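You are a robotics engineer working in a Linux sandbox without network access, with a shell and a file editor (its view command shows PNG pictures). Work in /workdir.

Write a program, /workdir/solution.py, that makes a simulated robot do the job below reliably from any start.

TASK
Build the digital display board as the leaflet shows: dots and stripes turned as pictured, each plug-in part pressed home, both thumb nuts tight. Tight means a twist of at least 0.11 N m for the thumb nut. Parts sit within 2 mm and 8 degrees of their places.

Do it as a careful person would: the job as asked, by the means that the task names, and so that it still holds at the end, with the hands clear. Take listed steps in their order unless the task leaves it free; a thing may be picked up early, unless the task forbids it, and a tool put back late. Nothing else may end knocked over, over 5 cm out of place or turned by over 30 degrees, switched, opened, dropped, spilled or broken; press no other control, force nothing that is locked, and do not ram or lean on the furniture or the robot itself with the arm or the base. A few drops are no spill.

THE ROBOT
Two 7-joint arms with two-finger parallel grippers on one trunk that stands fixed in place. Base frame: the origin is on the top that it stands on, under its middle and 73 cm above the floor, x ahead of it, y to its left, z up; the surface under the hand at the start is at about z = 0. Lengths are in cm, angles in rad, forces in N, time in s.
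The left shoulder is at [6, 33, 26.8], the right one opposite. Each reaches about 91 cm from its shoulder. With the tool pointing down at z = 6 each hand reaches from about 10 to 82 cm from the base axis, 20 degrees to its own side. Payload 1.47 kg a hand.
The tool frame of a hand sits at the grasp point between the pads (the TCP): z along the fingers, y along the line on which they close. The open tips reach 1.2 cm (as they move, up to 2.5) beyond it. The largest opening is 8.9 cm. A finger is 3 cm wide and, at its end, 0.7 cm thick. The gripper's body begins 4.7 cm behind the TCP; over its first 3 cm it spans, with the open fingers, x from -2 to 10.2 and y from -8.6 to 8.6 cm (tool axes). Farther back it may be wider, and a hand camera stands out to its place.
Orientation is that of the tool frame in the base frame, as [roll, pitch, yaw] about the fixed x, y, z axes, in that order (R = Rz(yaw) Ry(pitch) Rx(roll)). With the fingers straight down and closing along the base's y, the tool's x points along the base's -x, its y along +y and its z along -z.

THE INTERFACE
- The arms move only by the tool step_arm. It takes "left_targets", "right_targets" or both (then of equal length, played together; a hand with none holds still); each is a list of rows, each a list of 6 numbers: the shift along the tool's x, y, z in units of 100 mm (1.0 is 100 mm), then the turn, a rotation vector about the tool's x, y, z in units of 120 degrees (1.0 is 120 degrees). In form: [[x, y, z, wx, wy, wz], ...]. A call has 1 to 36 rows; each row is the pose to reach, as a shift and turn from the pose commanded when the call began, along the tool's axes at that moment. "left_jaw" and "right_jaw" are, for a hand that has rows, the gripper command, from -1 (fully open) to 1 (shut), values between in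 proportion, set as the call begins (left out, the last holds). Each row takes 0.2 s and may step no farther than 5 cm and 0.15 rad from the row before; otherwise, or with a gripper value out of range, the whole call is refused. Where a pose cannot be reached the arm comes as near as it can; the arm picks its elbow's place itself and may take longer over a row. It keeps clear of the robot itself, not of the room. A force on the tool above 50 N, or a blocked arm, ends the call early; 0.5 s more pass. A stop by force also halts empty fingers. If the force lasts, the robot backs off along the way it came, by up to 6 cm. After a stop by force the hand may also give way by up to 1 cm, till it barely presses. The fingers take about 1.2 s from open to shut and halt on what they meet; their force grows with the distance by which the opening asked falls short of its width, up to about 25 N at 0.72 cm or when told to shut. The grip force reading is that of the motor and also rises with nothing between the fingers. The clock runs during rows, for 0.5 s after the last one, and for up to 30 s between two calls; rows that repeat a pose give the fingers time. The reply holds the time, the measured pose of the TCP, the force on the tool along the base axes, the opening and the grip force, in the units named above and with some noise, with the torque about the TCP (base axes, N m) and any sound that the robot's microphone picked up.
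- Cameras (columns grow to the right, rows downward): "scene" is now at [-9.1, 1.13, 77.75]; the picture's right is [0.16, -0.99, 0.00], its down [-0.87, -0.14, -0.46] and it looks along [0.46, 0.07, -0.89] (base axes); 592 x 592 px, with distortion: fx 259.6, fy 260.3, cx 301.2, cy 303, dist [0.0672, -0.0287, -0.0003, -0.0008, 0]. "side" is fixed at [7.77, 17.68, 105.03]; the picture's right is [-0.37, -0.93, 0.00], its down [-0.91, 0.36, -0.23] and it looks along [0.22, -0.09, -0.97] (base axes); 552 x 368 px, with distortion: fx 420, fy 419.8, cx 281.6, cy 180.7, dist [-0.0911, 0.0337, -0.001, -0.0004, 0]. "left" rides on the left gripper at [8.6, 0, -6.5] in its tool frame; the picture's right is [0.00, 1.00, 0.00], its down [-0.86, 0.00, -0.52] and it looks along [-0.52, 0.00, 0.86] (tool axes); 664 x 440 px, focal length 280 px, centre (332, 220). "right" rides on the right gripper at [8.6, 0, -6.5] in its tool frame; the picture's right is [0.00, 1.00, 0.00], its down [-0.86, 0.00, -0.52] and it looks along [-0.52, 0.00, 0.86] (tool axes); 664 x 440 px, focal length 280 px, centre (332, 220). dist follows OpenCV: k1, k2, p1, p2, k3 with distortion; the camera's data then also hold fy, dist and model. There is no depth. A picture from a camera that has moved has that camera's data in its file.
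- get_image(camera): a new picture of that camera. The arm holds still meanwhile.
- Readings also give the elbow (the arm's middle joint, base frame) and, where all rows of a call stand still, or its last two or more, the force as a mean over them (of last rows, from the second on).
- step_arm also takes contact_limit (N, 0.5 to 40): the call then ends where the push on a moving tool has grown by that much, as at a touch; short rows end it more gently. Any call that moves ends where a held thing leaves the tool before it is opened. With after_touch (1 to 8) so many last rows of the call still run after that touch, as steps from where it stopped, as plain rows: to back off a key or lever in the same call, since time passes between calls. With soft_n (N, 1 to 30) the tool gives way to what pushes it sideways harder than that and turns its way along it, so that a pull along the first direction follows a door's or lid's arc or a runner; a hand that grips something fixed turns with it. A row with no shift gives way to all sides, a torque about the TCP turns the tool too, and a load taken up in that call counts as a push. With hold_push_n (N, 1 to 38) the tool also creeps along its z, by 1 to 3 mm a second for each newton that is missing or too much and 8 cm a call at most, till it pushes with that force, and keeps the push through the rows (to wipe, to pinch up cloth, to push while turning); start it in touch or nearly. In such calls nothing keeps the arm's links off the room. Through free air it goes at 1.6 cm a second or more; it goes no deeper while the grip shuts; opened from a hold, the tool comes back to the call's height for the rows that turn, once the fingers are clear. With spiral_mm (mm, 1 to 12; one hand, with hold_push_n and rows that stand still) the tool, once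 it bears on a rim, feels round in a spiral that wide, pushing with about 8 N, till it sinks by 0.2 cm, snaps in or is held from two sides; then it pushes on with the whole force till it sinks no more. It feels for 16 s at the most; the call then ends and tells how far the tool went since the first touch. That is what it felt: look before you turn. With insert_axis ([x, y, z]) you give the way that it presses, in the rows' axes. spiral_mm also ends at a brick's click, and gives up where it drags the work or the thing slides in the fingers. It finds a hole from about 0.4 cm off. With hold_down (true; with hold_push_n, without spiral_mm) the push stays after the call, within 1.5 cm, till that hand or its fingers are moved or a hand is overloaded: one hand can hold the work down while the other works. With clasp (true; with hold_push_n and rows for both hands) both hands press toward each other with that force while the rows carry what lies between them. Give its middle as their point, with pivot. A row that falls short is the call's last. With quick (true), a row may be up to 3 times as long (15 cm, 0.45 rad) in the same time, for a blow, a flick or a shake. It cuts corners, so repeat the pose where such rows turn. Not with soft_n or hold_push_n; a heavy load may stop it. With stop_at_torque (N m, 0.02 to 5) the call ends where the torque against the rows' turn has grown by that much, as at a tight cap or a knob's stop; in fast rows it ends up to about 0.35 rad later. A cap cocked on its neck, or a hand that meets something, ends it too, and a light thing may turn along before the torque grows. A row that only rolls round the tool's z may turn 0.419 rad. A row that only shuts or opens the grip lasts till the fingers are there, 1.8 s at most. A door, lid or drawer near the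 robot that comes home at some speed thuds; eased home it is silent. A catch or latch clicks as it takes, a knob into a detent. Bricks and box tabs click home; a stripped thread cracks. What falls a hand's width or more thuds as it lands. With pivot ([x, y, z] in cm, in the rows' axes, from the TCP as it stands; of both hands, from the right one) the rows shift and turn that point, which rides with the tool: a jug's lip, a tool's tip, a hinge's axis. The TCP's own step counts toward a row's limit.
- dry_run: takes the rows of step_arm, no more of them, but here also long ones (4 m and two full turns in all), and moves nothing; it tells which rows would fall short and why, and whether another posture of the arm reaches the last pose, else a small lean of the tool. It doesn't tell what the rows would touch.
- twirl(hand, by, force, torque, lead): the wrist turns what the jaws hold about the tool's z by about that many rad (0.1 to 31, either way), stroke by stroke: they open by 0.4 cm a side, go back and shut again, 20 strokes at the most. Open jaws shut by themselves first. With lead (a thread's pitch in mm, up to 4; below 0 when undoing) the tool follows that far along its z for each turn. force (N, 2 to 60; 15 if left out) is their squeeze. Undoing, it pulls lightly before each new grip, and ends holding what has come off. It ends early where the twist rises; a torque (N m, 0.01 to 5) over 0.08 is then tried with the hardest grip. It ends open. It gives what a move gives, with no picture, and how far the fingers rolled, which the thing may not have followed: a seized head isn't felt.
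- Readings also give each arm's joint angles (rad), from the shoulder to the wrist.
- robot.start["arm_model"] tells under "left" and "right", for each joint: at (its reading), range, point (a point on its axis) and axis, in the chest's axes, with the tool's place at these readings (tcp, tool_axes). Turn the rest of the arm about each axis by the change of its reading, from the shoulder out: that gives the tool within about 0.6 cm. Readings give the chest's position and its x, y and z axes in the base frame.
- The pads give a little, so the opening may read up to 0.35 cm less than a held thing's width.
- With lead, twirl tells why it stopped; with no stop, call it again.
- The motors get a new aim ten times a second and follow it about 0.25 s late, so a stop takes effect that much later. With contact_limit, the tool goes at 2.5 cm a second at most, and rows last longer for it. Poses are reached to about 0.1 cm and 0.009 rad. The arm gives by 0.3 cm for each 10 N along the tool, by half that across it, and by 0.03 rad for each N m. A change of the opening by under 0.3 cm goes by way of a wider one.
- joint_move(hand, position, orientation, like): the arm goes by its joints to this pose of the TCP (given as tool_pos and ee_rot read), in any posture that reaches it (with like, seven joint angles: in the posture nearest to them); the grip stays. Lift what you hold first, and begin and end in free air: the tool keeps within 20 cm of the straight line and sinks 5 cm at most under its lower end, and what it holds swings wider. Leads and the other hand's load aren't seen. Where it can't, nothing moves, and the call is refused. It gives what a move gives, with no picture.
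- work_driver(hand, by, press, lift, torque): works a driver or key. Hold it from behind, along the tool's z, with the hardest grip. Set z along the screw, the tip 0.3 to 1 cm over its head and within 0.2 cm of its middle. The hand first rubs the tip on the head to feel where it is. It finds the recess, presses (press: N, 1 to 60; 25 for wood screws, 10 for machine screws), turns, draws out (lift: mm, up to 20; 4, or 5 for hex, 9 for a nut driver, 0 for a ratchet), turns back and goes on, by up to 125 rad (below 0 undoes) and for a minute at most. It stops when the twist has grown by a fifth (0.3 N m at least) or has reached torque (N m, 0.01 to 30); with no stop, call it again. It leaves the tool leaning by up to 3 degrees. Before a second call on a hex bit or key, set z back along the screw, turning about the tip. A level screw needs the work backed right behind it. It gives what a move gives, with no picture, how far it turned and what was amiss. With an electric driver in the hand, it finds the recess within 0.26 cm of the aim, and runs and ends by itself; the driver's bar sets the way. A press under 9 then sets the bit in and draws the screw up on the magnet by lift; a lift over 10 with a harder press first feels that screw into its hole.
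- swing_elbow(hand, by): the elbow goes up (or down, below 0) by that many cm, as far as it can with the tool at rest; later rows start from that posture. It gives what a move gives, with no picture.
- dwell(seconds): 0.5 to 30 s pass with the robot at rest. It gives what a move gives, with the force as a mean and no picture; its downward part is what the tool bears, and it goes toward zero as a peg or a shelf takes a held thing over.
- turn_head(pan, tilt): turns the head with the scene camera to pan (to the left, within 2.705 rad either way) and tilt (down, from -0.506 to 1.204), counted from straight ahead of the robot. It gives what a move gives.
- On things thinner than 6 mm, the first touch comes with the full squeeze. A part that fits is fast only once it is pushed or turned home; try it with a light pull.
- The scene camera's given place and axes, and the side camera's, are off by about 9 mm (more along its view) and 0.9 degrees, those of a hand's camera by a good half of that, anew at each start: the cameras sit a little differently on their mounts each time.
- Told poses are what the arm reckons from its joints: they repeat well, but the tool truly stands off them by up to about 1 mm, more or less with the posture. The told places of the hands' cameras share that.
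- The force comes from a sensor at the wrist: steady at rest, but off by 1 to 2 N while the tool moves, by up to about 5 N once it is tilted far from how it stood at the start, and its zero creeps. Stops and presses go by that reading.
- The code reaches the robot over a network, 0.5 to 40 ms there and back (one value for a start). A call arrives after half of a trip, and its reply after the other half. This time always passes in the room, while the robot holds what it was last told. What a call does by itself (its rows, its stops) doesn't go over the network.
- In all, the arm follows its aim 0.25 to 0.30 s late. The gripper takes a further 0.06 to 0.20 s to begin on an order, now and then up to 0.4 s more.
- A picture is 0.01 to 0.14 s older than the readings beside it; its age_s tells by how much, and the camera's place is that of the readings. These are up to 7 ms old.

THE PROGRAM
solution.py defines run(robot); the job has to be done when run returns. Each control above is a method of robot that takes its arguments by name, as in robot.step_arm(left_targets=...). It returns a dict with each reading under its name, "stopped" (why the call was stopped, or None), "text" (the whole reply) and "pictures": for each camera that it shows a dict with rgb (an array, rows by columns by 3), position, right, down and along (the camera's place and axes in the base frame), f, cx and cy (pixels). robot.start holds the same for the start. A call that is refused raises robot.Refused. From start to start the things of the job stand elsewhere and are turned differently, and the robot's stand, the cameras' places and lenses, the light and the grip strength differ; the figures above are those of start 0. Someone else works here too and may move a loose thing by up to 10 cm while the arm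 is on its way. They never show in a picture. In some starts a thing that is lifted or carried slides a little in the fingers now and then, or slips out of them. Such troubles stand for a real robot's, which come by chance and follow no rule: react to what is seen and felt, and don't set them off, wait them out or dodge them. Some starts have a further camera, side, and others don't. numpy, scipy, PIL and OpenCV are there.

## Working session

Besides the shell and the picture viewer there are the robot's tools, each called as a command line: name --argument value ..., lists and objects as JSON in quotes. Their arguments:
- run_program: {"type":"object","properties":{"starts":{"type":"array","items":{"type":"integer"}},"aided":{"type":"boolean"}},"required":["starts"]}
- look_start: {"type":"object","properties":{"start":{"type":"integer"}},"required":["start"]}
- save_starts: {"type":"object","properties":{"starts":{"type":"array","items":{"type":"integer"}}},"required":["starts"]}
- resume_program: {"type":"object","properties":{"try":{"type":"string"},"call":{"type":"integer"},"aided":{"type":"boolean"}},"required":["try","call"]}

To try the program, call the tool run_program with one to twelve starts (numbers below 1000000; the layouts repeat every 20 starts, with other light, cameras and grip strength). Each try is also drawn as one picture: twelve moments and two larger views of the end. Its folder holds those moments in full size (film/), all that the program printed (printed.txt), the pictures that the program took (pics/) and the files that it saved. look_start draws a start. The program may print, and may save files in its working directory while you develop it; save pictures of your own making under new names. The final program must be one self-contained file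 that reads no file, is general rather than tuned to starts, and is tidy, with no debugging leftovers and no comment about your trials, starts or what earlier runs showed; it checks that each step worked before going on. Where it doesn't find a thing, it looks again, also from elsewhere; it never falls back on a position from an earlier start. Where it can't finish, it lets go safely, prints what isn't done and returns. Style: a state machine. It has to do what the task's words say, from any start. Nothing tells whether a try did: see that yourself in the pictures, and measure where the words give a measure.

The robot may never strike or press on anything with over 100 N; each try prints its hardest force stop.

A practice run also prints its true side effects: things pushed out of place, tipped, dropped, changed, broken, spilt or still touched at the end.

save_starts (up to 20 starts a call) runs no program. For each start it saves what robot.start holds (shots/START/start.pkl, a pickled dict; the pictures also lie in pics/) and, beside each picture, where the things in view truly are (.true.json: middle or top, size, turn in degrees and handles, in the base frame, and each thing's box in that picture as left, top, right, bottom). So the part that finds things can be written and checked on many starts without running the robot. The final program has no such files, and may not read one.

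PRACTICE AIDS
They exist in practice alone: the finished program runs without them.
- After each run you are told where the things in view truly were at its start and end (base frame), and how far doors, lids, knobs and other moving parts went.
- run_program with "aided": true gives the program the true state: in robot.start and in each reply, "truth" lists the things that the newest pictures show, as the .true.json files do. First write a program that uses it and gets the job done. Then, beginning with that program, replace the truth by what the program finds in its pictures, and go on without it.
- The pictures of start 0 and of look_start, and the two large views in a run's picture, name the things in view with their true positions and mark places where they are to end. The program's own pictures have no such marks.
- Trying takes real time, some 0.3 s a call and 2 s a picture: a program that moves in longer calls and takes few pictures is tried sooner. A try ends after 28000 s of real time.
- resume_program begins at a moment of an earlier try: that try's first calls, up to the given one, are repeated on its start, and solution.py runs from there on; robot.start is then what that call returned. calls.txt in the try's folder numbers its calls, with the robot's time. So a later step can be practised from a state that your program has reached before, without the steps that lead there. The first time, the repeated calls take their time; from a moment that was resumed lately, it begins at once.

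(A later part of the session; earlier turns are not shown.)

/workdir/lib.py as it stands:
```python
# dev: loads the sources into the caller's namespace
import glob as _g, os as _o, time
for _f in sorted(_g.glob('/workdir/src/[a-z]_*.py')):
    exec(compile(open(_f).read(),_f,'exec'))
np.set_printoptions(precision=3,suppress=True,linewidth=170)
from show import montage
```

```bash
cd /workdir; cat src/d_models.py; cat exp/log.py exp/rv.py
```

```text
# ----------------------------------------------------------------------------
# The kit, the fixtures and the hand
# ----------------------------------------------------------------------------

PIN = 0.55
PCB_TOP, SOCKET_TOP, TIGHT_NUT = 1.6, 2.2, 3.55
STUDS = {"left": -7.9, "right": 7.9}
FULL_OPENING = 8.89


@dataclass(eq=False)
class Kind:
    """A sort of part. Its frame stands at its foot; a round body has its axis along z."""

    name: str
    size: tuple
    solids: list
    pins: list = ()
    round: bool = False
    spins: int = 1
    flips: bool = False
    dotted: bool = False  # its last solid is a dot that tells which way round it is

    def __post_init__(self):
        self.middle = np.array([0, 0, PIN * bool(self.pins) + self.size[2] / 2])
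        self.half = np.array(self.size) / 2
        self.body = Shape(self.solids)
        self.shape = Shape(self.solids + list(self.pins))
        flips = [np.eye(3), rot(X, 180)][:1 + self.flips]
        self.same = [self.turned(rot(Z, 360 * i / self.spins) @ R) for i in range(self.spins) for R in flips]
        self.rests, self.firmness = self._rests()

    def turned(self, R):
        return pose(self.middle) @ pose(R=R) @ pose(-self.middle)

    def _rests(self):
        """The poses in which the part lies on a level surface with its middle above the origin, and how firmly."""
        rests, firmness = [], []
        corners = self.shape.corners - self.middle
        for facet in ConvexHull(corners).equations:
            up, height = -facet[:3], -facet[3]
            R = Rotation.align_vectors([Z], [up])[0].as_matrix()
            feet = (corners[corners @ up < 0.02 - height] @ R[:2].T).astype(np.float32)
            margin = cv2.pointPolygonTest(cv2.convexHull(feet), (0, 0), True)
            if self.round and abs(up[2]) < 0.05:
                up, R, margin = Y, rot(X, 90), 0.2 * self.size[2]
            known = any(up @ (rest @ T)[2, :3] > 0.99 for rest in rests for T in self.same)
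            if height < 2 and (margin > 0.145 * height or up[2] > 0.999) and not known:
                rests.append(pose(height * Z, R) @ pose(-self.middle))
                firmness.append(margin / height)
        return rests, firmness


def block(length, width, height, paint, top=None, x=0, y=0, z=0, **flags):
    return prism(oblong(x, y, length, width), z, z + height, paint, top, **flags)


def disc(diameter, height, paint, top=None, bottom=None, x=0, y=0, z=0, n=24):
    return prism(circle(x, y, diameter / 2, n), z, z + height, paint, top, bottom)


def dot(x, y, diameter, z, paint):
    return mark(circle(x, y, diameter / 2, 12), z, paint)


def combs(length, apart):
    return [block(length, 0.08, PIN, "pins", y=y, thin=True) for y in (-apart / 2, apart / 2)]


def legs(span, count=2):
    return [block(0.1, 0.1, PIN, "wire", x=x) for x in np.linspace(-span / 2, span / 2, count)]


def digit():
    top = PIN + 0.85
    bars = [oblong(0.11 * y - 0.065, y, 1.0, 0.26) for y in (-1.19, 0, 1.19)]
    bars += [[(x + 0.11 * b + a, b) for a, b in oblong(0, y, 0.26, 0.95)] for x in (-0.63, 0.52) for y in (-0.6, 0.6)]
    marks = [mark(bar, top, "white") for bar in bars] + [dot(0.9, -1.24, 0.36, top, "red")]
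    return Kind("digit", (2.5, 3.4, 0.85), [block(2.5, 3.4, 0.85, "grey", "face", z=PIN), *marks], combs(1.2, 2.54), dotted=True)


def colon():
    marks = [dot(0, y, 0.38, PIN + 0.85, "white") for y in (-0.6, 0.6)]
    return Kind("colon", (1.0, 3.4, 0.85), [block(1.0, 3.4, 0.85, "grey", "black", z=PIN), *marks], combs(0.45, 2.54), spins=2)


def chip(name, length, width, spot, text, rows):
    marks = [mark(oblong(0.2, 0, text, 0.33), PIN + 0.45, "text"), dot(*spot, 0.3, PIN + 0.45, "white")]
    return Kind(name, (length, width, 0.45), [block(length, width, 0.45, "black", z=PIN), *marks], combs(length - 0.35, rows), dotted=True)


def capacitor(name, diameter, height, paint, apart):
    sleeve = ["stripe" if abs(i - 13) <= 1 else paint for i in range(27)]
    marks = [dot(0, 0, 0.8 * diameter, PIN + height, "lid"), mark(oblong(-0.45 * diameter, 0, 0.1 * diameter, 0.32 * diameter), PIN + height, "stripe")]
    return Kind(name, (diameter, diameter, height), [disc(diameter, height, sleeve, z=PIN, n=27), *marks], legs(apart), round=True)


def ring(name, diameter, height, paint, top, hole):
    mouth = dot(0, 0, hole, height, "hole")
    solids = [disc(diameter, height, paint, top, top), mouth, mouth.moved(pose(height * Z, rot(X, 180)))]
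    return Kind(name, (diameter, diameter, height), solids, round=True, spins=24, flips=True)


def cap(paint):
    solids = [disc(1.28, 0.92, paint), dot(0, 0, 0.45, 0, "hole").moved(pose(R=rot(X, 180)))]
    return Kind(f"{paint} cap", (1.28, 1.28, 0.92), solids, round=True, spins=24)


def pane():
    outline = [(i * x, j * y) for i, j in ((1, 1), (-1, 1), (-1, -1), (1, -1)) for x, y in ((8.8, 1.85), (8.55, 2.1))[::i * j]]
    holes = [dot(x, 0, 0.48, 0.25, "hole") for x in (-7.9, 7.9)]
    return Kind("pane", (17.6, 4.2, 0.25), [prism(outline, 0, 0.25, "glass"), *holes], spins=2)


KINDS = {kind.name: kind for kind in [
    digit(), colon(), pane(), cap("red"), cap("yellow"),
    chip("long chip", 3.55, 1.5, (-1.37, -0.51), 1.5, 1.2),
    chip("short chip", 2.0, 1.0, (-0.58, -0.29), 1.0, 0.76),
    capacitor("blue capacitor", 1.3, 2.15, "blue", 0.5),
    capacitor("brown capacitor", 1.0, 1.55, "brown", 0.35),
    Kind("relay", (1.9, 1.5, 1.45), [block(1.9, 1.5, 1.45, "orange", z=PIN)], combs(1.25, 1.0), spins=2),
    Kind("buzzer", (1.6, 1.6, 0.95), [disc(1.6, 0.95, "black", z=PIN), dot(0, 0, 0.26, PIN + 0.95, "pit")], legs(0.7, 3),
         round=True, spins=2),
    Kind("fuse", (0.62, 0.62, 3.2), [disc(0.62, 0.6, "metal", n=12), disc(0.58, 2.0, "white", z=0.6, n=12),
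                                     disc(0.62, 0.6, "metal", z=2.6, n=12)], round=True, spins=24, flips=True),
    Kind("cell", (2.0, 2.0, 0.32), [disc(2.0, 0.32, "metal", "mirror", "mirror")], round=True, spins=24, flips=True),
    ring("spacer", 1.1, 1.7, "nylon", "white", 0.5),
    ring("nut", 1.8, 0.72, "knurl", "brass", 0.44),
]}


@dataclass(eq=False)
class Seat:
    """Where a part belongs in the board's frame: x runs to the right and y to the back."""

    label: str
    kind: Kind
    place: np.ndarray
    entry: float = PIN  # how far above its place the part first meets the board
    push: float = 14.0  # the force that sends it home, N
    snaps: bool = True
    drop: float = 0.0  # how far above its place it may be let go


def lying(name, x, y, z, R):
    """The pose of a part on its side, from its middle."""
    return pose([x, y, z], R) @ pose(-KINDS[name].middle)


def seat(label, name, x, y, z=SOCKET_TOP - PIN, R=None, **how):
    return Seat(label, KINDS[name], pose([x, y, z]) if R is None else lying(name, x, y, z, R), **how)


SEATS = [
    *[seat(f"digit {i + 1}", "digit", x, 3.3) for i, x in enumerate((-5.1, -2.2, 2.2, 5.1))],
    seat("colon", "colon", 0, 3.3),
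    seat("long chip", "long chip", -5.2, -1.2), seat("short chip", "short chip", -0.4, -1.2),
    seat("brown capacitor", "brown capacitor", 6.8, -1.2), seat("blue capacitor", "blue capacitor", 3.4, -1.2),
    seat("buzzer", "buzzer", -3.4, -4.3), seat("relay", "relay", -6.8, -4.3),
    seat("fuse", "fuse", 0.1, -4.3, 2.4, rot(Y, 90) @ rot(Z, 90), entry=0.5),
    seat("cell", "cell", 3.5, -4.3, 2.6, rot(X, 90), entry=0.9, push=4, snaps=False, drop=0.5),
    *[seat(f"{paint} cap", f"{paint} cap", x, -4.3, 2.05, entry=0.45, push=17) for paint, x in (("red", 6.1), ("yellow", 8.3))],
    *[seat(f"{side} spacer", "spacer", x, 3.3, PCB_TOP, entry=2.95, push=4, snaps=False, drop=1.0) for side, x in STUDS.items()],
    seat("pane", "pane", 0, 3.3, 3.3, entry=1.25, push=4, snaps=False),
    *[seat(f"{side} nut", "nut", x, 3.3, 3.9, entry=0.65, push=4, snaps=False) for side, x in STUDS.items()],
]

# Where the rack keeps parts, in its own frame.
HOMES = {"pane": pose([0, 4.2, 2]), "fuse": lying("fuse", 0.45, -4.8, 2, rot(Y, 90) @ rot(Z, 90)), "cell": lying("cell", 5.4, -4.8, 2, rot(X, 90))}


def socket(x, y, length, width, slot, apart, foot=PCB_TOP, paint="black"):
    slots = [mark(oblong(x, y + dy, slot, 0.16), foot + 0.6, "pit") for dy in {-apart / 2, apart / 2}]
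    return [block(length, width, 0.6, paint, x=x, y=y, z=foot), *slots]


def board_shape():
    solids = [block(23.35, 13.1, 0.5, "navy", y=0.15)]
    for i in (-1, 1):
        for j in (-1, 1):
            solids += [block(0.5, 1.7, 1.22, "navy", x=9.8 * i, y=0.15 + 5.7 * j, z=0.5),
                       block(1.2, 0.5, 1.22, "navy", x=8.95 * i, y=0.15 + 6.3 * j, z=0.5)]
        solids += [dot(10.8 * i, 0.15, 0.8, 0.5, "metal"), disc(0.36, 2.95, "metal", x=7.9 * i, y=3.3, z=PCB_TOP, n=8),
                   block(0.5, 0.9, 0.9, "metal", x=0.1 + i, y=-4.3, z=PCB_TOP, thin=True),
                   block(0.1, 0.6, 1.0, "metal", x=0.1 + 1.73 * i, y=-4.3, z=PCB_TOP, thin=True),
                   block(1.2, 1.2, 0.43, "black", x=7.2 + 1.1 * i, y=-4.3, z=PCB_TOP),
                   disc(0.4, 0.47, "metal", x=7.2 + 1.1 * i, y=-4.3, z=2.03, n=8)]
    solids += [block(19, 12, 0.16, "green", y=0.15, z=PCB_TOP - 0.16), block(2.6, 0.9, 0.9, "black", x=3.5, y=-4.3, z=PCB_TOP)]
    for row in [(x, 3.3, 2.3, 3.2, 1.32, 2.54) for x in (-5.1, -2.2, 2.2, 5.1)] + [
            (0, 3.3, 1.0, 3.2, 0.56, 2.54), (-5.2, -1.2, 3.8, 1.8, 3.35, 1.2), (-0.4, -1.2, 2.2, 1.3, 1.75, 0.76),
            (3.4, -1.2, 1.3, 0.9, 0.65, 0), (6.8, -1.2, 1.1, 0.9, 0.49, 0), (-6.8, -4.3, 2.1, 1.7, 1.35, 1.0),
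            (-3.4, -4.3, 1.5, 1.0, 0.9, 0)]:
        solids += socket(*row)
    return Shape(solids, 0.25)


def foam_shape():
    solids = [block(18, 13.6, 1.0, "pink")]
    for row in [(x, 4.0, 2.5, 3.4, 1.35, 2.54) for x in (-6.6, -2.2, 2.2, 6.6)] + [
            (-7.0, -2.6, 1.2, 3.4, 0.6, 2.54), (-2.0, -0.4, 4.0, 2.0, 3.4, 1.2), (2.8, -0.4, 1.5, 1.1, 0.7, 0),
            (6.8, -0.4, 1.3, 1.1, 0.55, 0), (-2.0, -4.4, 2.4, 1.5, 1.8, 0.76), (2.8, -4.4, 2.3, 1.9, 1.4, 1.0),
            (6.8, -4.4, 1.7, 1.2, 0.95, 0)]:
        solids += socket(*row, foot=1.0, paint="pink")
    return Shape(solids, 0.3)


def rack_shape():
    solids = [block(19, 13.6, 1.0, "pine"), block(2.9, 1.1, 0.8, "pine", x=5.4, y=-4.8, z=1)]
    for i in (-1, 1):
        solids += [block(0.75, 3.2, 1.0, "pine", x=5.5 * i, y=4.2, z=1), block(0.35, 1.25, 0.9, "pine", x=0.45 + i, y=-4.8, z=1),
                   disc(0.3, 0.8, "pine", x=-5.4 + 1.8 * i, y=-0.6, z=1, n=6)]
    return Shape(solids, 0.3)


BOARD, FOAM, RACK = board_shape(), foam_shape(), rack_shape()
LEAFLET = Shape([prism([(0, 0), (22, 0), (22, 34), (20, 34)], -21, 21, "print").moved(pose(R=rot(X, 90)))], 0.5)
FULL_RACK = Shape(RACK.solids + [KINDS["pane"].solids[0].moved(HOMES["pane"])], 0.3)


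# The camera mast and the columns of the arms.
POSTS = np.array([[0, 0, 0], [6, 33, 0], [6, -33, 0]])
STAND = Shape([disc(9.9, 5.5, "black", n=16), disc(7, 9, "black", n=12), block(20, 5.3, 2.6, "black", x=-2.7, z=8.1),
               disc(4, 75, "black", n=8).moved(pose([-0.5, 0, 10], rot(Y, -9))),
               *[disc(width, height, "paper", x=x, y=y, n=16) for x, y, _ in POSTS[1:] for width, height in ((9.6, 20), (12.8, 1.2))]], 0.3)


def room_shape(board, leaflets):
    """What the arms keep clear of, from the board's place and the poses that the leaflet may have."""
    walls = [block(400, 100, 280, "paper", y=board[1] + 61.5 + 50, z=-80), block(100, 400, 280, "paper", x=board[0] + 39 + 50, z=-80)]
    columns = [disc(14.8, 20, "paper", x=x, y=y, n=16) for x, y, _ in POSTS[1:]]  # the robot keeps this far from itself
    return Shape(walls + columns + STAND.solids[:4] + [solid.moved(T) for T in leaflets for solid in LEAFLET.solids])


# Spheres round the hand in the tool frame (x, y, z, radius); the last HAND_TIPS are the fingers.
HAND_BALLS = np.array([[0, 0, -13, 5], [0, 2.5, -8.5, 4], [0, -2.5, -8.5, 4], [0, 6, -5, 2.6], [0, -6, -5, 2.6],
                       [8.9, 0, -6.8, 2.3], [6, 0, -10, 2.3], [0, 2.5, -2, 2.2], [0, -2.5, -2, 2.2], [0, 0, 0.8, 1.7]])
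HAND_TIPS = 3


def fingertip(opening):
    """How far the fingers reach beyond the TCP."""
    return np.sqrt(5.5 ** 2 - (opening / 2 - 0.9) ** 2) - 3.03


def finger_solids(opening):
    """The plate, the rib and the links of both fingers, in the tool frame."""
    y, z = 0.51 * opening - 0.014, fingertip(opening)

    def rib(half, outline):
        return prism(outline, -half, half, "black").moved(pose(R=np.array([Y, Z, X]).T))

    plate = [(-1.6, z - 4.1), (-1.6, z - 0.23), (-1.37, z), (1.37, z), (1.6, z - 0.23), (1.6, z - 4.1)]
    finger = [prism(plate, -y - 0.62, -y, "black").moved(pose(R=rot(X, 90))),
              rib(0.8, oblong(y + 0.96, z - 2.4, 0.69, 2.48)),
              rib(2.3, [(y + 0.1, z - 4.4), (y + 0.7, z - 3.9), (y + 1.5, z - 4.2), (y + 1.6, z - 5.0), (2.7, -7.5), (0.3, -7.5)]),
              rib(1.1, [(y, z - 3.4), (y + 1.5, z - 3.4), (0.6 * y + 4.5, -5.5), (0.6 * y + 0.7, -5.5)])]
    return finger + [solid.moved(pose(R=rot(Z, 180))) for solid in finger]

import pickle as _pickle, time as _time, io as _io, os as _os, traceback as _tb, builtins as _b
_LOG=[None]
def note(*a):
    with open('log.txt','a') as f: _b.print('  .',*a,file=f)
def print(*a,**k):
    _b.print(*a,**k)
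    with open('log.txt','a') as f: _b.print('!!',*a,file=f)
_SHORT={'digit module':'digit','colon module':'colon','orange relay':'relay','buzzer module':'buzzer','white fuse':'fuse','coin cell':'cell','white spacer':'spacer','red window pane':'pane'}
class Logged:
    """dev only: logs every call, keeps the data of every picture"""
    def __init__(s,robot):
        s._r=robot; s.start=dict(robot.start)
        if 'arm_model' not in s.start:
            s.start['arm_model']=_pickle.load(open('/workdir/shots/0/start.pkl','rb'))['arm_model']
        s.start['pictures']=dict(s.start.get('pictures') or {})
        for k in ('left','right'):
            if k not in s.start['pictures']: s.start['pictures'][k]=robot.get_image(camera=k)['pictures'][k]
        _pickle.dump({k:v for k,v in s.start.items()},open('start.pkl','wb'))
        s.Refused=robot.Refused; s.meta=[]; s.last=robot.start; s.tag=''; s.n=0; s.job=None; s.err=''
    def say(s,*a):
        with open('log.txt','a') as f: _b.print(*a,file=f)
    def __getattr__(s,name):
        def f(**kw):
            try: r=getattr(s._r,name)(**kw)
            except s.Refused as e:
                s.say('   REFUSED',name,e,*([s.last[kw['hand']+'_joint angles'],np.round(kw['like'],2).tolist(),np.round(kw['position'],1).tolist()] if 'like' in kw else [])); raise
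            s.n+=1
            if name=='get_image':
                c=kw['camera']; p=dict(r['pictures'][c]); p.pop('rgb'); L=s.last; a=s.job and s.job.rig.arms.get(c)
                s.meta.append(dict(p,cam=c,tag=s.tag,call=s.n,T={k:pose(L[k+'_tool_pos'],Rotation.from_euler('xyz',L[k+'_ee_rot']).as_matrix()) for k in ('left','right')},w={k:L[k+'_opening'] for k in ('left','right')},q={k:L[k+'_joint angles'] for k in ('left','right')},truth=r.get('truth'),
                    held=a and a.held and (a.held[0].name,a.held[1]),other_held=a and a.other.held and (a.other.held[0].name,a.other.held[1]),state=s.state))
                _pickle.dump(s.meta,open('meta.pkl','wb')); s.say(f'   #{s.n} pic {len(s.meta)-1} {c}',s.err)
            elif 't' in r:
                s.last=r; h=kw.get('hand') or ('left' if 'left_targets' in kw else 'right' if 'right_targets' in kw else s.__dict__.get('h','right')); s.h=h
                extra=[l for l in r['text'].split('\n') if not l.startswith(('t:','left_','right_','chest','head','left joints','right joints','hardest'))]
                o=' '.join(f"{k.split('_')[-1][:3]}={round(v,2) if isinstance(v,float) else v}" for k,v in kw.items() if not k.endswith('targets') and k not in ('hand','position','orientation','like'))
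                if 'like' in kw: o+=f"dq={np.abs(np.array(kw['like'])-r[h+'_joint angles']).max():.2f}"
                st=(r['stopped'] or '').replace('; the commanded pose is now the measured one','').replace(f' ({h} hand)','').replace('stopped in ','').split('; the comm')[0].replace('the force on the tool changed by as much as was asked','touch')
                s.say(f"   #{s.n} {r['t']:.0f} {name[:2]} {h[0]}{len(kw.get(h+'_targets',[]))} {o} p={r[h+'_tool_pos']} F={r[h+'_ft_force']} w={r[h+'_opening']}".replace(', ',','),st,' | '.join(x for x in extra if x!=r['stopped'] and not x.startswith('stopped')))
            return r
        return f
def _named():
    d={'BOARD':BOARD,'FOAM':FOAM,'RACK':RACK,'LEAFLET':LEAFLET,'BARE':BARE}
    d.update({'K'+k:v for k,v in KINDS.items()}); d.update({'S'+x.label:x for x in SEATS}); return d
def _save(job,state,f):
    """the job's state as plain data"""
    t=job.table; names={id(v):k for k,v in _named().items()}
    P=lambda p:(p.kind.name,p.pose,p.leaning,p.score,p.match,p.share,p.inspected)
    m=job.move
    _pickle.dump(dict(state=state.name,fix={names[id(k)]:v for k,v in t.fixtures.items()},loose=[P(p) for p in t.loose],seated={k.label:v for k,v in t.seated.items()},
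        cam={a.name:(a.camera.error,a.camera.casts,a.camera.told_mount,a.aim,a.held and (a.held[0].name,a.held[1]),a.held_width,a.parked,a.out) for a in job.arms},busy=job.rig.busy.name,seat=job.seat and job.seat.label,
        part=job.part and P(job.part),part_i=t.loose.index(job.part) if job.part in t.loose else None,move=m and dict(vars(m),arm=m.arm.name),hints=job.hints,setbacks=job.setbacks,moves=job.moves,snapped=job.snapped,pressed=job.pressed,
        tight=[x.label for x in job.tight],reading={k:v for k,v in job.rig.reading.items() if k not in ('pictures','truth')}),open(f,'wb'))
def _restore(job,f):
    d=_pickle.load(open(f,'rb')); N=_named(); t=job.table=Table(d['fix']['BOARD']); t.fixtures={N[k]:v for k,v in d['fix'].items()}
    P=lambda p:Part(KINDS[p[0]],*p[1:])
    t.loose=[P(p) for p in d['loose']]; t.seated={N['S'+k]:v for k,v in d['seated'].items()}
    for a in job.arms:
        a.camera.error,a.camera.casts,a.camera.told_mount,a.aim,h,a.held_width,a.parked,a.out=(*d['cam'][a.name],a.name==d['busy'])[:8]; a.held=h and (KINDS[h[0]],h[1]); job.board_views[a]=[]
    job.rig.busy=job.rig.arms[d['busy']]; job.seat=d['seat'] and N['S'+d['seat']]
    job.part=t.loose[d['part_i']] if d['part_i'] is not None else d['part'] and P(d['part'])
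    job.move=d['move'] and Move(**dict(d['move'],arm=job.rig.arms[d['move']['arm']]))
    job.hints,job.setbacks,job.moves,job.snapped=d['hints'],d['setbacks'],d['moves'],d['snapped']; job.pressed=d.get('pressed',False); job.tight={N['S'+k] for k in d['tight']}
    job.update_room(); return State[d['state']],d
def _leans(T): R=T[:3,:3]; return f'{heading(R[:,0]):.0f}/{np.degrees(np.arctan2(R[2,0],-R[2,2])):.0f}/{np.degrees(np.arcsin(R[2,1])):.0f}'
_look=Arm.look
def _noted_look(a):
    d=difference(a.pose,a.aim); a.rig.robot.err=f'e={d[:3].round(2)} {(1000*d[3:]).round().astype(int)}'; return _look(a)
Arm.look=_noted_look
RESUME=None; STOP_AFTER=None
def run(robot):
    cv2.setNumThreads(1); _os.makedirs('st',exist_ok=True)
    rb=Logged(robot); job=rb.job=Job(rb); state=State.FIND_BOARD; k=0; cpu={}
    if RESUME: state,_=_restore(job,RESUME)
    while state is not State.DONE:
        rb.state=k; rb.tag=f"{state.name} {job.seat.label if job.seat else ''}"; m=job.move
        if job.table and len(job.board_views)==2: _save(job,state,f'st/{k}.pkl')
        rb.say(f'[{k}] call {rb.n} {rb.tag}',f'{m.arm.name} cost {m.cost:.1f} w {m.width:.1f} gap {m.gap} {_leans(m.start@m.hold)} > {_leans(m.goal@m.hold)} seats={m.seats} at {m.start[:3,3].round(1)}' if state is State.PICK else '')
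        t=_time.process_time(); name=state.name
        try: state=job.step(state)
        except Exception:
            print('CRASH in',rb.tag,_tb.format_exc()[-700:]); break
        cpu[name]=cpu.get(name,0)+_time.process_time()-t; k+=1
        if STOP_AFTER and state is State.CHOOSE and any(x.label==STOP_AFTER for x in job.table.seated): break
    rb.say('cpu',{k:round(v) for k,v in cpu.items()})
    _b.print('t',rb.last['t'],'pics',len(rb.meta),'cpu',round(sum(cpu.values())),'MB',__import__('resource').getrusage(0).ru_maxrss//1024)
"""dev: rebuild views and job state of a logged run"""
from data import *
exec(open('/workdir/exp/log.py').read().split('RESUME=None')[0].split('_look=Arm.look')[0].replace('def print(','def _p(').replace('def note(','def _n('))
def note(*a): print('  .',*a)
class FakeRobot:
    Refused=type('Refused',(Exception,),{})
    def __init__(s,st): s.start=st
def job_at(run,start,k):
    d=rundir(run,start); st=pickle.load(open(d+'/start.pkl','rb')); job=Job(FakeRobot(st))
    state,data=_restore(job,f'{d}/st/{k}.pkl'); job.rig.reading=dict(job.rig.reading,**data['reading']); job.update_room(); return job
_M={}
def metas(run,start):
    if (run,start) not in _M:
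        d=rundir(run,start); meta=pickle.load(open(d+'/meta.pkl','rb'))
        files=[f for f in sorted(glob.glob(d+'/pics/*.png'),key=lambda f:int(os.path.basename(f).split('_')[0])) if not os.path.basename(f).startswith('000')]
        for m,f in zip(meta,files[len(files)-len(meta):]): m['file']=f
        _M[run,start]=meta
    return _M[run,start]
def view_at(run,start,i,job=None):
    m=dict(metas(run,start)[i]); m['rgb']=cv2.imread(m['file'])[:,:,::-1].copy()
    job=job or job_at(run,start,max(m["state"],3 if os.path.exists(rundir(run,start)+"/st/3.pkl") else 0)); R=dict(job.rig.reading); keep=job.rig.reading; job.rig.reading=R
    for k in ('left','right'): R[k+'_joint angles']=m['q'][k]
    a=job.rig.arms[m['cam']]; v=View(m,a.camera,m['T'][m['cam']],m['w'][m['cam']],a.balls_in_sight(),m['held'] and (KINDS[m['held'][0]],m['held'][1])); v.m=m
    job.rig.reading=keep
    return job,v
import lib; lib.note=note
def _leans(T): R=T[:3,:3]; return f'{heading(R[:,0]):.0f}/{np.degrees(np.arctan2(R[2,0],-R[2,2])):.0f}/{np.degrees(np.arcsin(R[2,1])):.0f}'
leans=_leans
```

```bash
cd /workdir; grep -n '^\[\|^!!\|^  \. \(push\|spiral\|review\|track\|load\)' runs/029_start63/log.txt | grep -n '' | sed -n '/red cap/,$p' | cut -d: -f3- | head -60 | cut -c1-170
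```

```text
[123] call 622 INSPECT red cap 
  . review red cap -> red cap [38.22  6.41  0.46] up 1.00 yaw -2 m 3.3 s 0.60 l 0 moved [ 0.08 -0.05  0.  ]
[124] call 629 PLAN red cap 
[125] call 629 PICK red cap left cost 2.4 w 1.3 gap 0.45 -107/0/0 > 90/0/0 seats=True at [38.2  6.4  0. ]
  . track [0.02 0.   0.  ] m -6.2 s 0.00
[126] call 633 INSPECT red cap 
  . review red cap -> red cap [39.42  8.71  0.46] up 1.00 yaw -24 m -7.1 s 0.04 l 0 moved [ 1.2  2.3 -0. ]
[127] call 637 CHOOSE red cap 
[128] call 637 SEARCH red cap 
[129] call 641 CHOOSE red cap 
[130] call 641 INSPECT red cap 
  . review red cap -> red cap [45.32  6.89  0.46] up 1.00 yaw 1 m 3.1 s 0.61 l 0 moved [-0.07  0.04  0.  ]
[131] call 645 PLAN red cap 
[132] call 645 PICK red cap left cost 2.4 w 1.3 gap 0.45 166/0/0 > 90/0/0 seats=True at [45.3  6.9  0. ]
  . track [ 0.14 -0.09  0.  ] m 3.6 s 0.86
[133] call 655 SEAT red cap 
  . push 0.5 False
  . spiral -0.13 [ 0.35 -0.7 ] False
  . load 0.6
!! red cap: the part does not go in
[134] call 663 RECOVER red cap 
[135] call 663 SET_DOWN red cap 
[136] call 668 CHOOSE red cap 
[137] call 668 INSPECT red cap 
  . review red cap -> red cap [18.97 -7.98  0.46] up 1.00 yaw -4 m 3.2 s 0.59 l 0 moved [-0.03  0.02 -0.  ]
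[138] call 672 PLAN red cap 
[139] call 672 PICK red cap left cost 2.4 w 1.3 gap 0.45 131/0/0 > 90/0/0 seats=True at [19. -8. -0.]
  . track [ 0.11 -0.08  0.  ] m 3.0 s 0.94
[140] call 680 SEAT red cap 
  . push 0.6 False
  . spiral 0.01 [ 0.39 -0.66] False
  . load 0.0
!! red cap: the part does not go in
[141] call 688 RECOVER red cap 
[142] call 688 SET_DOWN red cap 
[143] call 693 CHOOSE red cap 
[144] call 693 INSPECT red cap 
  . review red cap -> red cap [18.98 -8.    0.68] up 1.00 yaw 3 m 3.3 s 0.90 l 1 moved [-0.02 -0.    0.22]
[145] call 697 PLAN red cap 
[146] call 697 PICK red cap left cost 2.3 w 1.3 gap 0.45 -72/1/-0 > 90/0/0 seats=True at [19.  -8.   0.2]
  . track [-0.01 -0.06  0.  ] m 3.7 s 0.84
[147] call 704 SEAT red cap 
  . push 0.73 False
  . spiral 0.05 [-0.12 -0.82] False
  . load 0.2
!! red cap: the part does not go in
[148] call 711 RECOVER red cap 
[149] call 711 SET_DOWN red cap 
[150] call 716 CHOOSE red cap 
[151] call 716 INSPECT red cap 
  . review red cap -> red cap [18.87 -7.96  0.46] up 1.00 yaw -130 m 3.2 s 0.59 l 0 moved [-0.13  0.04  0.  ]
[152] call 720 PLAN red cap 
[153] call 720 PICK red cap left cost 2.4 w 1.3 gap 0.45 -40/0/0 > 90/0/0 seats=True at [18.9 -8.  -0. ]
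  . track [-0.02  0.03  0.  ] m 3.3 s 0.95
[154] call 727 SEAT red cap 
  . push 0.61 False
  . spiral 1.26 [-0.13  0.21] False
  . load 0.1
!! red cap: the part does not go in
[155] call 735 RECOVER red cap 
```

```bash
cd /workdir; cat exp/see.py; sed -n 1,246p src/e_view.py
```

```text
from rv import *
import sys,argparse
a=argparse.ArgumentParser(); a.add_argument('p',nargs='+'); a.add_argument('-k',type=int,default=3); a.add_argument('-w',type=int,default=100); a.add_argument('-c',type=int,default=2); a.add_argument('-n',action='store_true'); a.add_argument('-g',type=float,default=.7); a.add_argument('-a')
a=a.parse_args(); ims=[]
for p in a.p:
    run,start,i=map(int,p.split(':')); job,v=view_at(run,start,i)
    items=[t for t in job.table.things() if t[0] is not LEAFLET]+([(v.held[0].shape,v.tool@v.held[1])] if v.held else [])
    c=np.array([float(x) for x in a.a.split(',')]) if a.a else apply(v.tool@v.held[1],v.held[0].middle) if v.held else job.part.middle if job.part else apply(v.tool,[0,0,4])
    im=overlay(v,[] if a.n else items,a.k,c,a.w,a.g); cv2.putText(im,p,(4,16),0,.5,(0,255,255),1); ims.append(im)
montage(ims,'v/m.png',a.c,1,False)

# ----------------------------------------------------------------------------
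# Pictures
# ----------------------------------------------------------------------------

# How each paint looks: mean and spread of log red/green, log green/blue and log brightness against the table nearby.
LOOKS = {
    "wood": [(0.25, 0.29, 0.0, 0.03, 0.04, 0.08, 0.97), (0.22, 0.21, -0.03, 0.03, 0.05, 0.14, 0.03)],
    "pine": [(0.23, 0.31, 0.02, 0.03, 0.04, 0.11, 1.0)],
    "pink": [(0.39, -0.05, 0.08, 0.03, 0.03, 0.1, 1.0)],
    "green": [(-0.41, 0.29, -0.43, 0.07, 0.04, 0.1, 0.49), (-0.58, 0.38, -0.44, 0.06, 0.04, 0.1, 0.31),
              (-0.23, 0.18, -0.32, 0.08, 0.05, 0.19, 0.2)],
    "navy": [(-0.2, -0.3, -0.33, 0.04, 0.04, 0.11, 0.52), (-0.11, -0.22, -0.36, 0.04, 0.04, 0.12, 0.48)],
    "paper": [(0.03, 0.02, 0.25, 0.04, 0.04, 0.2, 1.0)],
    "print": [(0.03, 0.02, 0.25, 0.04, 0.04, 0.2, 0.5), (-0.3, 0.2, -0.3, 0.3, 0.2, 0.4, 0.5)],
    "black": [(0.05, -0.01, -0.62, 0.03, 0.03, 0.17, 0.79), (0.18, 0.15, -0.44, 0.04, 0.06, 0.31, 0.16),
              (0.06, 0.02, -0.13, 0.03, 0.03, 0.33, 0.06)],
    "face": [(0.07, 0.02, -0.6, 0.04, 0.04, 0.16, 0.67), (0.08, 0.05, 0.07, 0.03, 0.03, 0.35, 0.33)],
    "white": [(0.06, 0.04, 0.49, 0.03, 0.03, 0.14, 0.87), (0.06, 0.03, -0.35, 0.03, 0.03, 0.33, 0.13)],
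    "grey": [(0.07, 0.02, 0.38, 0.03, 0.04, 0.17, 0.84), (0.0, -0.08, 0.12, 0.04, 0.04, 0.31, 0.16)],
    "text": [(0.04, 0.02, 0.02, 0.02, 0.03, 0.17, 0.76), (0.05, 0.0, -0.51, 0.03, 0.03, 0.16, 0.24)],
    "red": [(0.95, 0.14, -0.35, 0.08, 0.06, 0.13, 0.6), (0.61, 0.13, -0.11, 0.17, 0.11, 0.22, 0.4)],
    "yellow": [(0.2, 0.94, 0.13, 0.03, 0.14, 0.12, 0.71), (0.17, 0.58, 0.27, 0.05, 0.18, 0.15, 0.29)],
    "orange": [(0.41, 0.79, 0.04, 0.04, 0.14, 0.13, 0.76), (0.32, 0.42, 0.16, 0.04, 0.09, 0.18, 0.24)],
    "blue": [(-0.29, -0.52, -0.25, 0.08, 0.05, 0.14, 0.45), (-0.11, -0.39, -0.05, 0.07, 0.08, 0.2, 0.23),
             (0.06, -0.16, 0.16, 0.08, 0.13, 0.25, 0.14), (-0.02, -0.56, -0.15, 0.1, 0.07, 0.15, 0.18)],
    "brown": [(0.54, 0.21, -0.43, 0.07, 0.06, 0.14, 0.64), (0.28, 0.11, 0.0, 0.09, 0.07, 0.19, 0.36)],
    "stripe": [(0.06, 0.0, 0.45, 0.04, 0.05, 0.15, 0.92), (0.0, -0.18, 0.13, 0.04, 0.07, 0.25, 0.08)],
    "metal": [(0.06, 0.01, 0.31, 0.04, 0.04, 0.2, 0.68), (0.17, 0.16, 0.12, 0.03, 0.05, 0.21, 0.27),
              (-0.06, -0.02, -0.08, 0.07, 0.09, 0.29, 0.05)],
    "lid": [(0.2, 0.14, 0.14, 0.04, 0.07, 0.15, 0.52), (0.07, -0.01, 0.41, 0.03, 0.05, 0.18, 0.48)],
    "nylon": [(0.07, 0.04, 0.4, 0.03, 0.04, 0.14, 0.7), (0.12, 0.12, 0.31, 0.03, 0.04, 0.19, 0.3)],
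    "wire": [(0.2, 0.15, -0.07, 0.04, 0.06, 0.22, 0.55), (0.08, 0.01, 0.39, 0.04, 0.05, 0.23, 0.29),
             (0.12, -0.1, -0.2, 0.1, 0.1, 0.24, 0.16)],
    "mirror": [(0.16, 0.2, 0.32, 0.03, 0.03, 0.13, 0.6), (0.16, 0.2, 0.32, 0.03, 0.03, 0.13, 0.3),
               (0.09, 0.04, 0.42, 0.03, 0.04, 0.13, 0.1)],
    "brass": [(0.25, 0.66, -0.09, 0.03, 0.08, 0.21, 0.79), (0.05, 0.29, 0.55, 0.05, 0.22, 0.14, 0.21)],
    "knurl": [(0.37, 0.9, -0.2, 0.03, 0.13, 0.13, 0.57), (0.24, 0.45, 0.16, 0.04, 0.16, 0.13, 0.43)],
    "glass": [(1.05, 0.16, -1.33, 0.02, 0.07, 0.16, 0.5), (0.92, 0.11, -1.1, 0.1, 0.09, 0.24, 0.2),
              (0.56, 0.04, -1.2, 0.13, 0.05, 0.22, 0.3)],
    "hole": [(0.05, 0.06, -0.11, 0.03, 0.04, 0.47, 0.77), (0.26, 0.73, -0.39, 0.05, 0.15, 0.29, 0.23)],
    "pit": [(0.05, -0.01, -1.05, 0.03, 0.03, 0.38, 0.91), (0.57, -0.08, -0.74, 0.11, 0.03, 0.35, 0.09)],
    "pins": [(0.16, 0.14, -0.16, 0.03, 0.04, 0.29, 0.55), (0.12, 0.05, -0.58, 0.04, 0.05, 0.25, 0.1),
             (0.25, 0.3, -0.05, 0.04, 0.06, 0.19, 0.1), (0.06, 0.02, 0.42, 0.04, 0.04, 0.22, 0.2), (0.08, 0.05, 0.9, 0.04, 0.05, 0.22, 0.05)],
}
PAINTS = list(LOOKS)
# Shade darkens a paint, tints it like the table and blurs its hue. Odds of each depth of it on level, slanted and upright faces:
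SHADES, SHADE_BLURS = (np.outer([0, 0.25, 0.5, 0.75, 1, 1.25], change) for change in ([0.11, 0.13, -0.7], [0.06, 0.06, 0]))
SHADE_ODDS = np.array([[0.85, 0.1, 0.03, 0.012, 0.005, 0.003], [0.3, 0.3, 0.2, 0.12, 0.06, 0.02], [0.03, 0.08, 0.17, 0.3, 0.3, 0.12]])
# The large surfaces by which the light is judged (table, foam, board, fixture): mean look and spread of the hue.
GROUNDS = np.float32([[0.25, 0.3, 0, 0.035, 0.04], [0.39, -0.04, 0.06, 0.04, 0.04], [-0.45, 0.33, -0.45, 0.16, 0.08], [-0.16, -0.26, -0.38, 0.07, 0.06]])

# Colours are binned, more finely near that of the table; the last bin stands for pixels that tell nothing.
BINS = np.array([44, 44, 28])
BIN_MIDDLE, BIN_SCALE, BIN_STEP = np.array([0.2, 0.2, -0.3]), np.array([0.2, 0.2, 1.0]), np.array([0.1, 0.11, 0.085])
BLIND = BINS.prod()


def colour_bins(features):
    index = np.clip(np.arcsinh((features - BIN_MIDDLE) / BIN_SCALE) / BIN_STEP + BINS / 2, 0, BINS - 1).astype(np.uint16)
    return ((index[..., 0] * BINS[1] + index[..., 1]) * BINS[2] + index[..., 2]).astype(np.uint16)


def paint_costs():
    """For each paint, slope of the face and colour bin, how unlikely the face is to look like that."""
    scales = [BIN_MIDDLE[i] + BIN_SCALE[i] * np.sinh((np.arange(BINS[i]) + 0.5 - BINS[i] / 2) * BIN_STEP[i]) for i in range(3)]
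    table = np.zeros((len(PAINTS), len(SHADE_ODDS), BLIND + 1), np.float32)
    for rows, blobs in zip(table, LOOKS.values()):
        blobs = np.array(blobs)
        means, spreads = blobs[:, :3] + SHADES[:, None], np.hypot(blobs[:, 3:6], SHADE_BLURS[:, None])
        bells = [np.exp(-0.5 * ((scales[i] - means[..., i, None]) / spreads[..., i, None]) ** 2) / spreads[..., i, None] for i in range(3)]
        density = np.einsum("k,ska,skb,skc->sabc", blobs[:, 6], *bells).reshape(len(SHADES), -1)
        rows[:, :-1] = -np.log(SHADE_ODDS @ density + 3)
    return table.reshape(-1, BLIND + 1)


COSTS = paint_costs()


def look_of(paints, upward):
    """The rows of COSTS for paints on faces whose normals have these upward parts."""
    return 3 * paints + (upward < 0.85) + (upward < 0.3)


def log_colour(rgb):
    r, g, b = cv2.split(np.log(cv2.GaussianBlur(rgb.astype(np.float32), (0, 0), 0.6) + 8))
    return cv2.merge([r - g, g - b, (r + 2 * g + b) / 4])


def colour_cast(colour):
    """By how much a picture's hues are off, going by the table, the paper and the other large surfaces."""
    chroma = colour[::5, ::5, :2][colour[::5, ::5, 2] > np.log(55)]
    hues = np.arange(-1.2, 1.21, 0.02)
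    counts = np.histogram2d(*chroma.T, [hues, hues])[0].astype(np.float32)
    grid = np.stack(np.meshgrid(hues[20:-20], hues[20:-20], indexing="ij"), -1)
    surfaces = np.vstack([GROUNDS, LOOKS["paper"][0][:5]])
    odds = np.exp(-0.5 * (((grid[:, :, None] - surfaces[:, :2]) / surfaces[:, 3:]) ** 2).sum(3)) @ [60, 10, 8, 8, 35]
    fit = cv2.matchTemplate(counts, np.log1p(odds).astype(np.float32), cv2.TM_CCORR)
    casts = grid[:len(fit), :len(fit)] + 0.41
    cast = casts.reshape(-1, 2)[np.argmax(fit * np.exp(-np.sum(casts ** 2, 2)))]
    table = np.linalg.norm(chroma - GROUNDS[0, :2] - cast, axis=1) < 0.08
    return np.float32(np.median(chroma[table], axis=0) - GROUNDS[0, :2] if table.any() else cast)


def told_pose(picture):
    axes = np.array([picture["right"], picture["down"], picture["along"]], float).T
    return pose(picture["position"], Rotation.from_matrix(axes).as_matrix())


class Camera:
    """A hand camera: where the robot says it is mounted, how far off it truly sits, and its colour cast."""

    def __init__(self, picture, tool):
        self.told_mount = inv(tool) @ told_pose(picture)
        self.error = np.eye(4)
        self.focal, self.centre = float(picture["f"]), np.float32([picture["cx"], picture["cy"]]) - 0.5
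        self.casts = []

    def balance(self, colour):
        """Take the colour cast out of a picture, going by this and the first few others."""
        if len(self.casts) < 9:
            self.casts.append(colour_cast(colour))
        colour[..., :2] -= np.median(self.casts, axis=0)


class View:
    """A picture from a hand camera, with what is known to be in the way."""

    def __init__(self, picture, camera, tool, opening, balls, held=None):
        self.rgb = np.asarray(picture["rgb"])
        self.smooth = cv2.GaussianBlur(self.rgb, (0, 0), 0.7)
        self.camera, self.opening, self.balls = camera, opening, balls
        self.tool, self.held = tool, held
        self.size = np.array(self.rgb.shape[1::-1])
        self.blocked = self.colours = self.bins = self.ground = None
        self.develop()

    eye = property(lambda self: self.tool @ self.camera.told_mount @ self.camera.error)

    def develop(self):
        self.blocked = self._blocked()
        self.colours = self._colours()

    def pixels(self, local):
        return local[..., :2] / np.maximum(local[..., 2:], 0.5) * self.camera.focal + self.camera.centre

    def project(self, points):
        return self.pixels(apply(inv(self.eye), points))

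    def rays(self, pixels):
        flat = (np.asarray(pixels, float) - self.camera.centre) / self.camera.focal
        return unit(np.concatenate([flat, np.ones_like(flat[..., :1])], -1)) @ self.eye[:3, :3].T

    def at_height(self, pixels, z):
        rays, origin = self.rays(pixels), self.eye[:3, 3]
        return origin + rays * (z - origin[2]) / np.minimum(rays[..., 2:], -1e-3)

    def offsets(self, pixels):
        """Places in the flattened picture; those outside it fall on its blind border."""
        u, v = (np.clip(pixels[..., i] + 0.5, 0, self.size[i] - 1).astype(np.int32) for i in (0, 1))
        return v * np.int32(self.size[0]) + u

    def sees(self, points):
        return ~self.blocked.ravel()[self.offsets(self.project(points))]

    def grid(self, step):
        return np.stack(np.meshgrid(*[(np.arange(n // step) + 0.5) * step - 0.5 for n in self.size]), -1)

    def enlarged(self, coarse):
        return cv2.resize(coarse, tuple(self.size), interpolation=cv2.INTER_LINEAR)

    def draw(self, canvas, solids, T, value=None):
        """Fill in the faces that the solids turn to the camera, with the value or their paints."""
        local = inv(self.eye) @ T
        eye = inv(local)[:3, 3]
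        for solid in solids:
            corners = apply(local, solid.corners)
            for k in np.flatnonzero(solid.normals @ eye > solid.offsets):
                loop = in_front(corners[solid.faces[k]])
                if len(loop) > 2:
                    outline = np.round(self.pixels(loop) * 8).astype(np.int32)
                    look = look_of(PAINTS.index(solid.paints[k]), T[2, :3] @ solid.normals[k])
                    cv2.fillConvexPoly(canvas, outline, int(look) if value is None else value, shift=3)

    def expect(self, things):
        """Work out how well the table and the things on it, as (shape, pose) from the bottom up, explain each pixel."""
        self.bins = self.colours.copy()
        paints = np.full(self.bins.shape, look_of(PAINTS.index("wood"), 1), np.uint8)
        for shape, T in things:
            self.draw(paints, shape.in_drawing_order(apply(inv(T), self.eye[:3, 3])), T)
        near = np.ones((3, 3), np.uint8)
        layers = paints, cv2.dilate(paints, near), cv2.erode(paints, near)
        self.ground = np.minimum.reduce([COSTS[layer, self.bins] for layer in layers]).astype(np.float16)
        for shape, T in things:
            if shape is LEAFLET:
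                self.overlook(shape.solids, shifted(T, -0.3 * T[:3, 0]))
        return paints

    def overlook(self, solids, T):
        """From now on the pixels that show these solids tell nothing."""
        mask = np.zeros(self.bins.shape, np.uint8)
        self.draw(mask, solids, T, 1)
        covered = cv2.dilate(mask, np.ones((5, 5), np.uint8)) > 0
        self.bins[covered], self.ground[covered] = BLIND, 0

    def _blocked(self):
        """The pixels that show the robot itself or what it holds."""
        rays = self.rays(self.grid(4))
        reach = self.balls[:, :3] - self.eye[:3, 3]
        along = rays @ reach.T
        arms = ((np.sum(reach ** 2, 1) - along ** 2 < self.balls[:, 3] ** 2) & (along > 0)).any(2)
        mask = self.enlarged(arms.astype(np.uint8))
        self.draw(mask, STAND.solids, np.eye(4), 1)
        self.draw(mask, finger_solids(self.opening), self.tool, 1)
        if self.held:
            self.draw(mask, self.held[0].shape.solids, self.tool @ self.held[1], 1)
        mask = cv2.dilate(mask, np.ones((9, 9) if self.camera.error[:3, 3].any() else (29, 29), np.uint8))
        mask[[0, -1]] = mask[:, [0, -1]] = 1
        return mask > 0

    def _colours(self):
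        """Each pixel's colour, with the light that falls there taken out."""
        colour = log_colour(self.rgb)
        self.camera.balance(colour)
        small = colour[2::4, 2::4]
        match = np.exp(-0.25 * (((small[:, :, None, :2] - GROUNDS[:, :2]) / GROUNDS[:, 3:]) ** 2).sum(3))
        samples, trust = small[..., 2] - GROUNDS[match.argmax(2), 2], match.max(2) * ~self.blocked[2::4, 2::4]
        light = np.full_like(samples, np.sum(samples * trust) / (trust.sum() + 1e-6))
        for blur, slack in ((12, 1.0), (5, 0.35), (3, 0.2)):
            weight = trust * np.exp(-0.5 * ((samples - light) / slack) ** 2)
            light = (cv2.GaussianBlur(samples * weight, (0, 0), blur) + 0.02 * light) / (cv2.GaussianBlur(weight, (0, 0), blur) + 0.02)
        colour[..., 2] -= self.enlarged(light)
        return np.where(self.blocked, BLIND, colour_bins(colour)).astype(np.uint16)


def in_front(loop, near=1.0):
    """The part of a polygon, in camera axes, that lies in front of the camera."""
    if loop[:, 2].min() >= near:
        return loop
    kept = []
    for a, b in zip(loop, np.roll(loop, -1, 0)):
        if a[2] >= near:
            kept.append(a)
        if (a[2] < near) != (b[2] < near):
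            kept.append(a + (b - a) * (near - a[2]) / (b[2] - a[2]))
    return np.array(kept)
```

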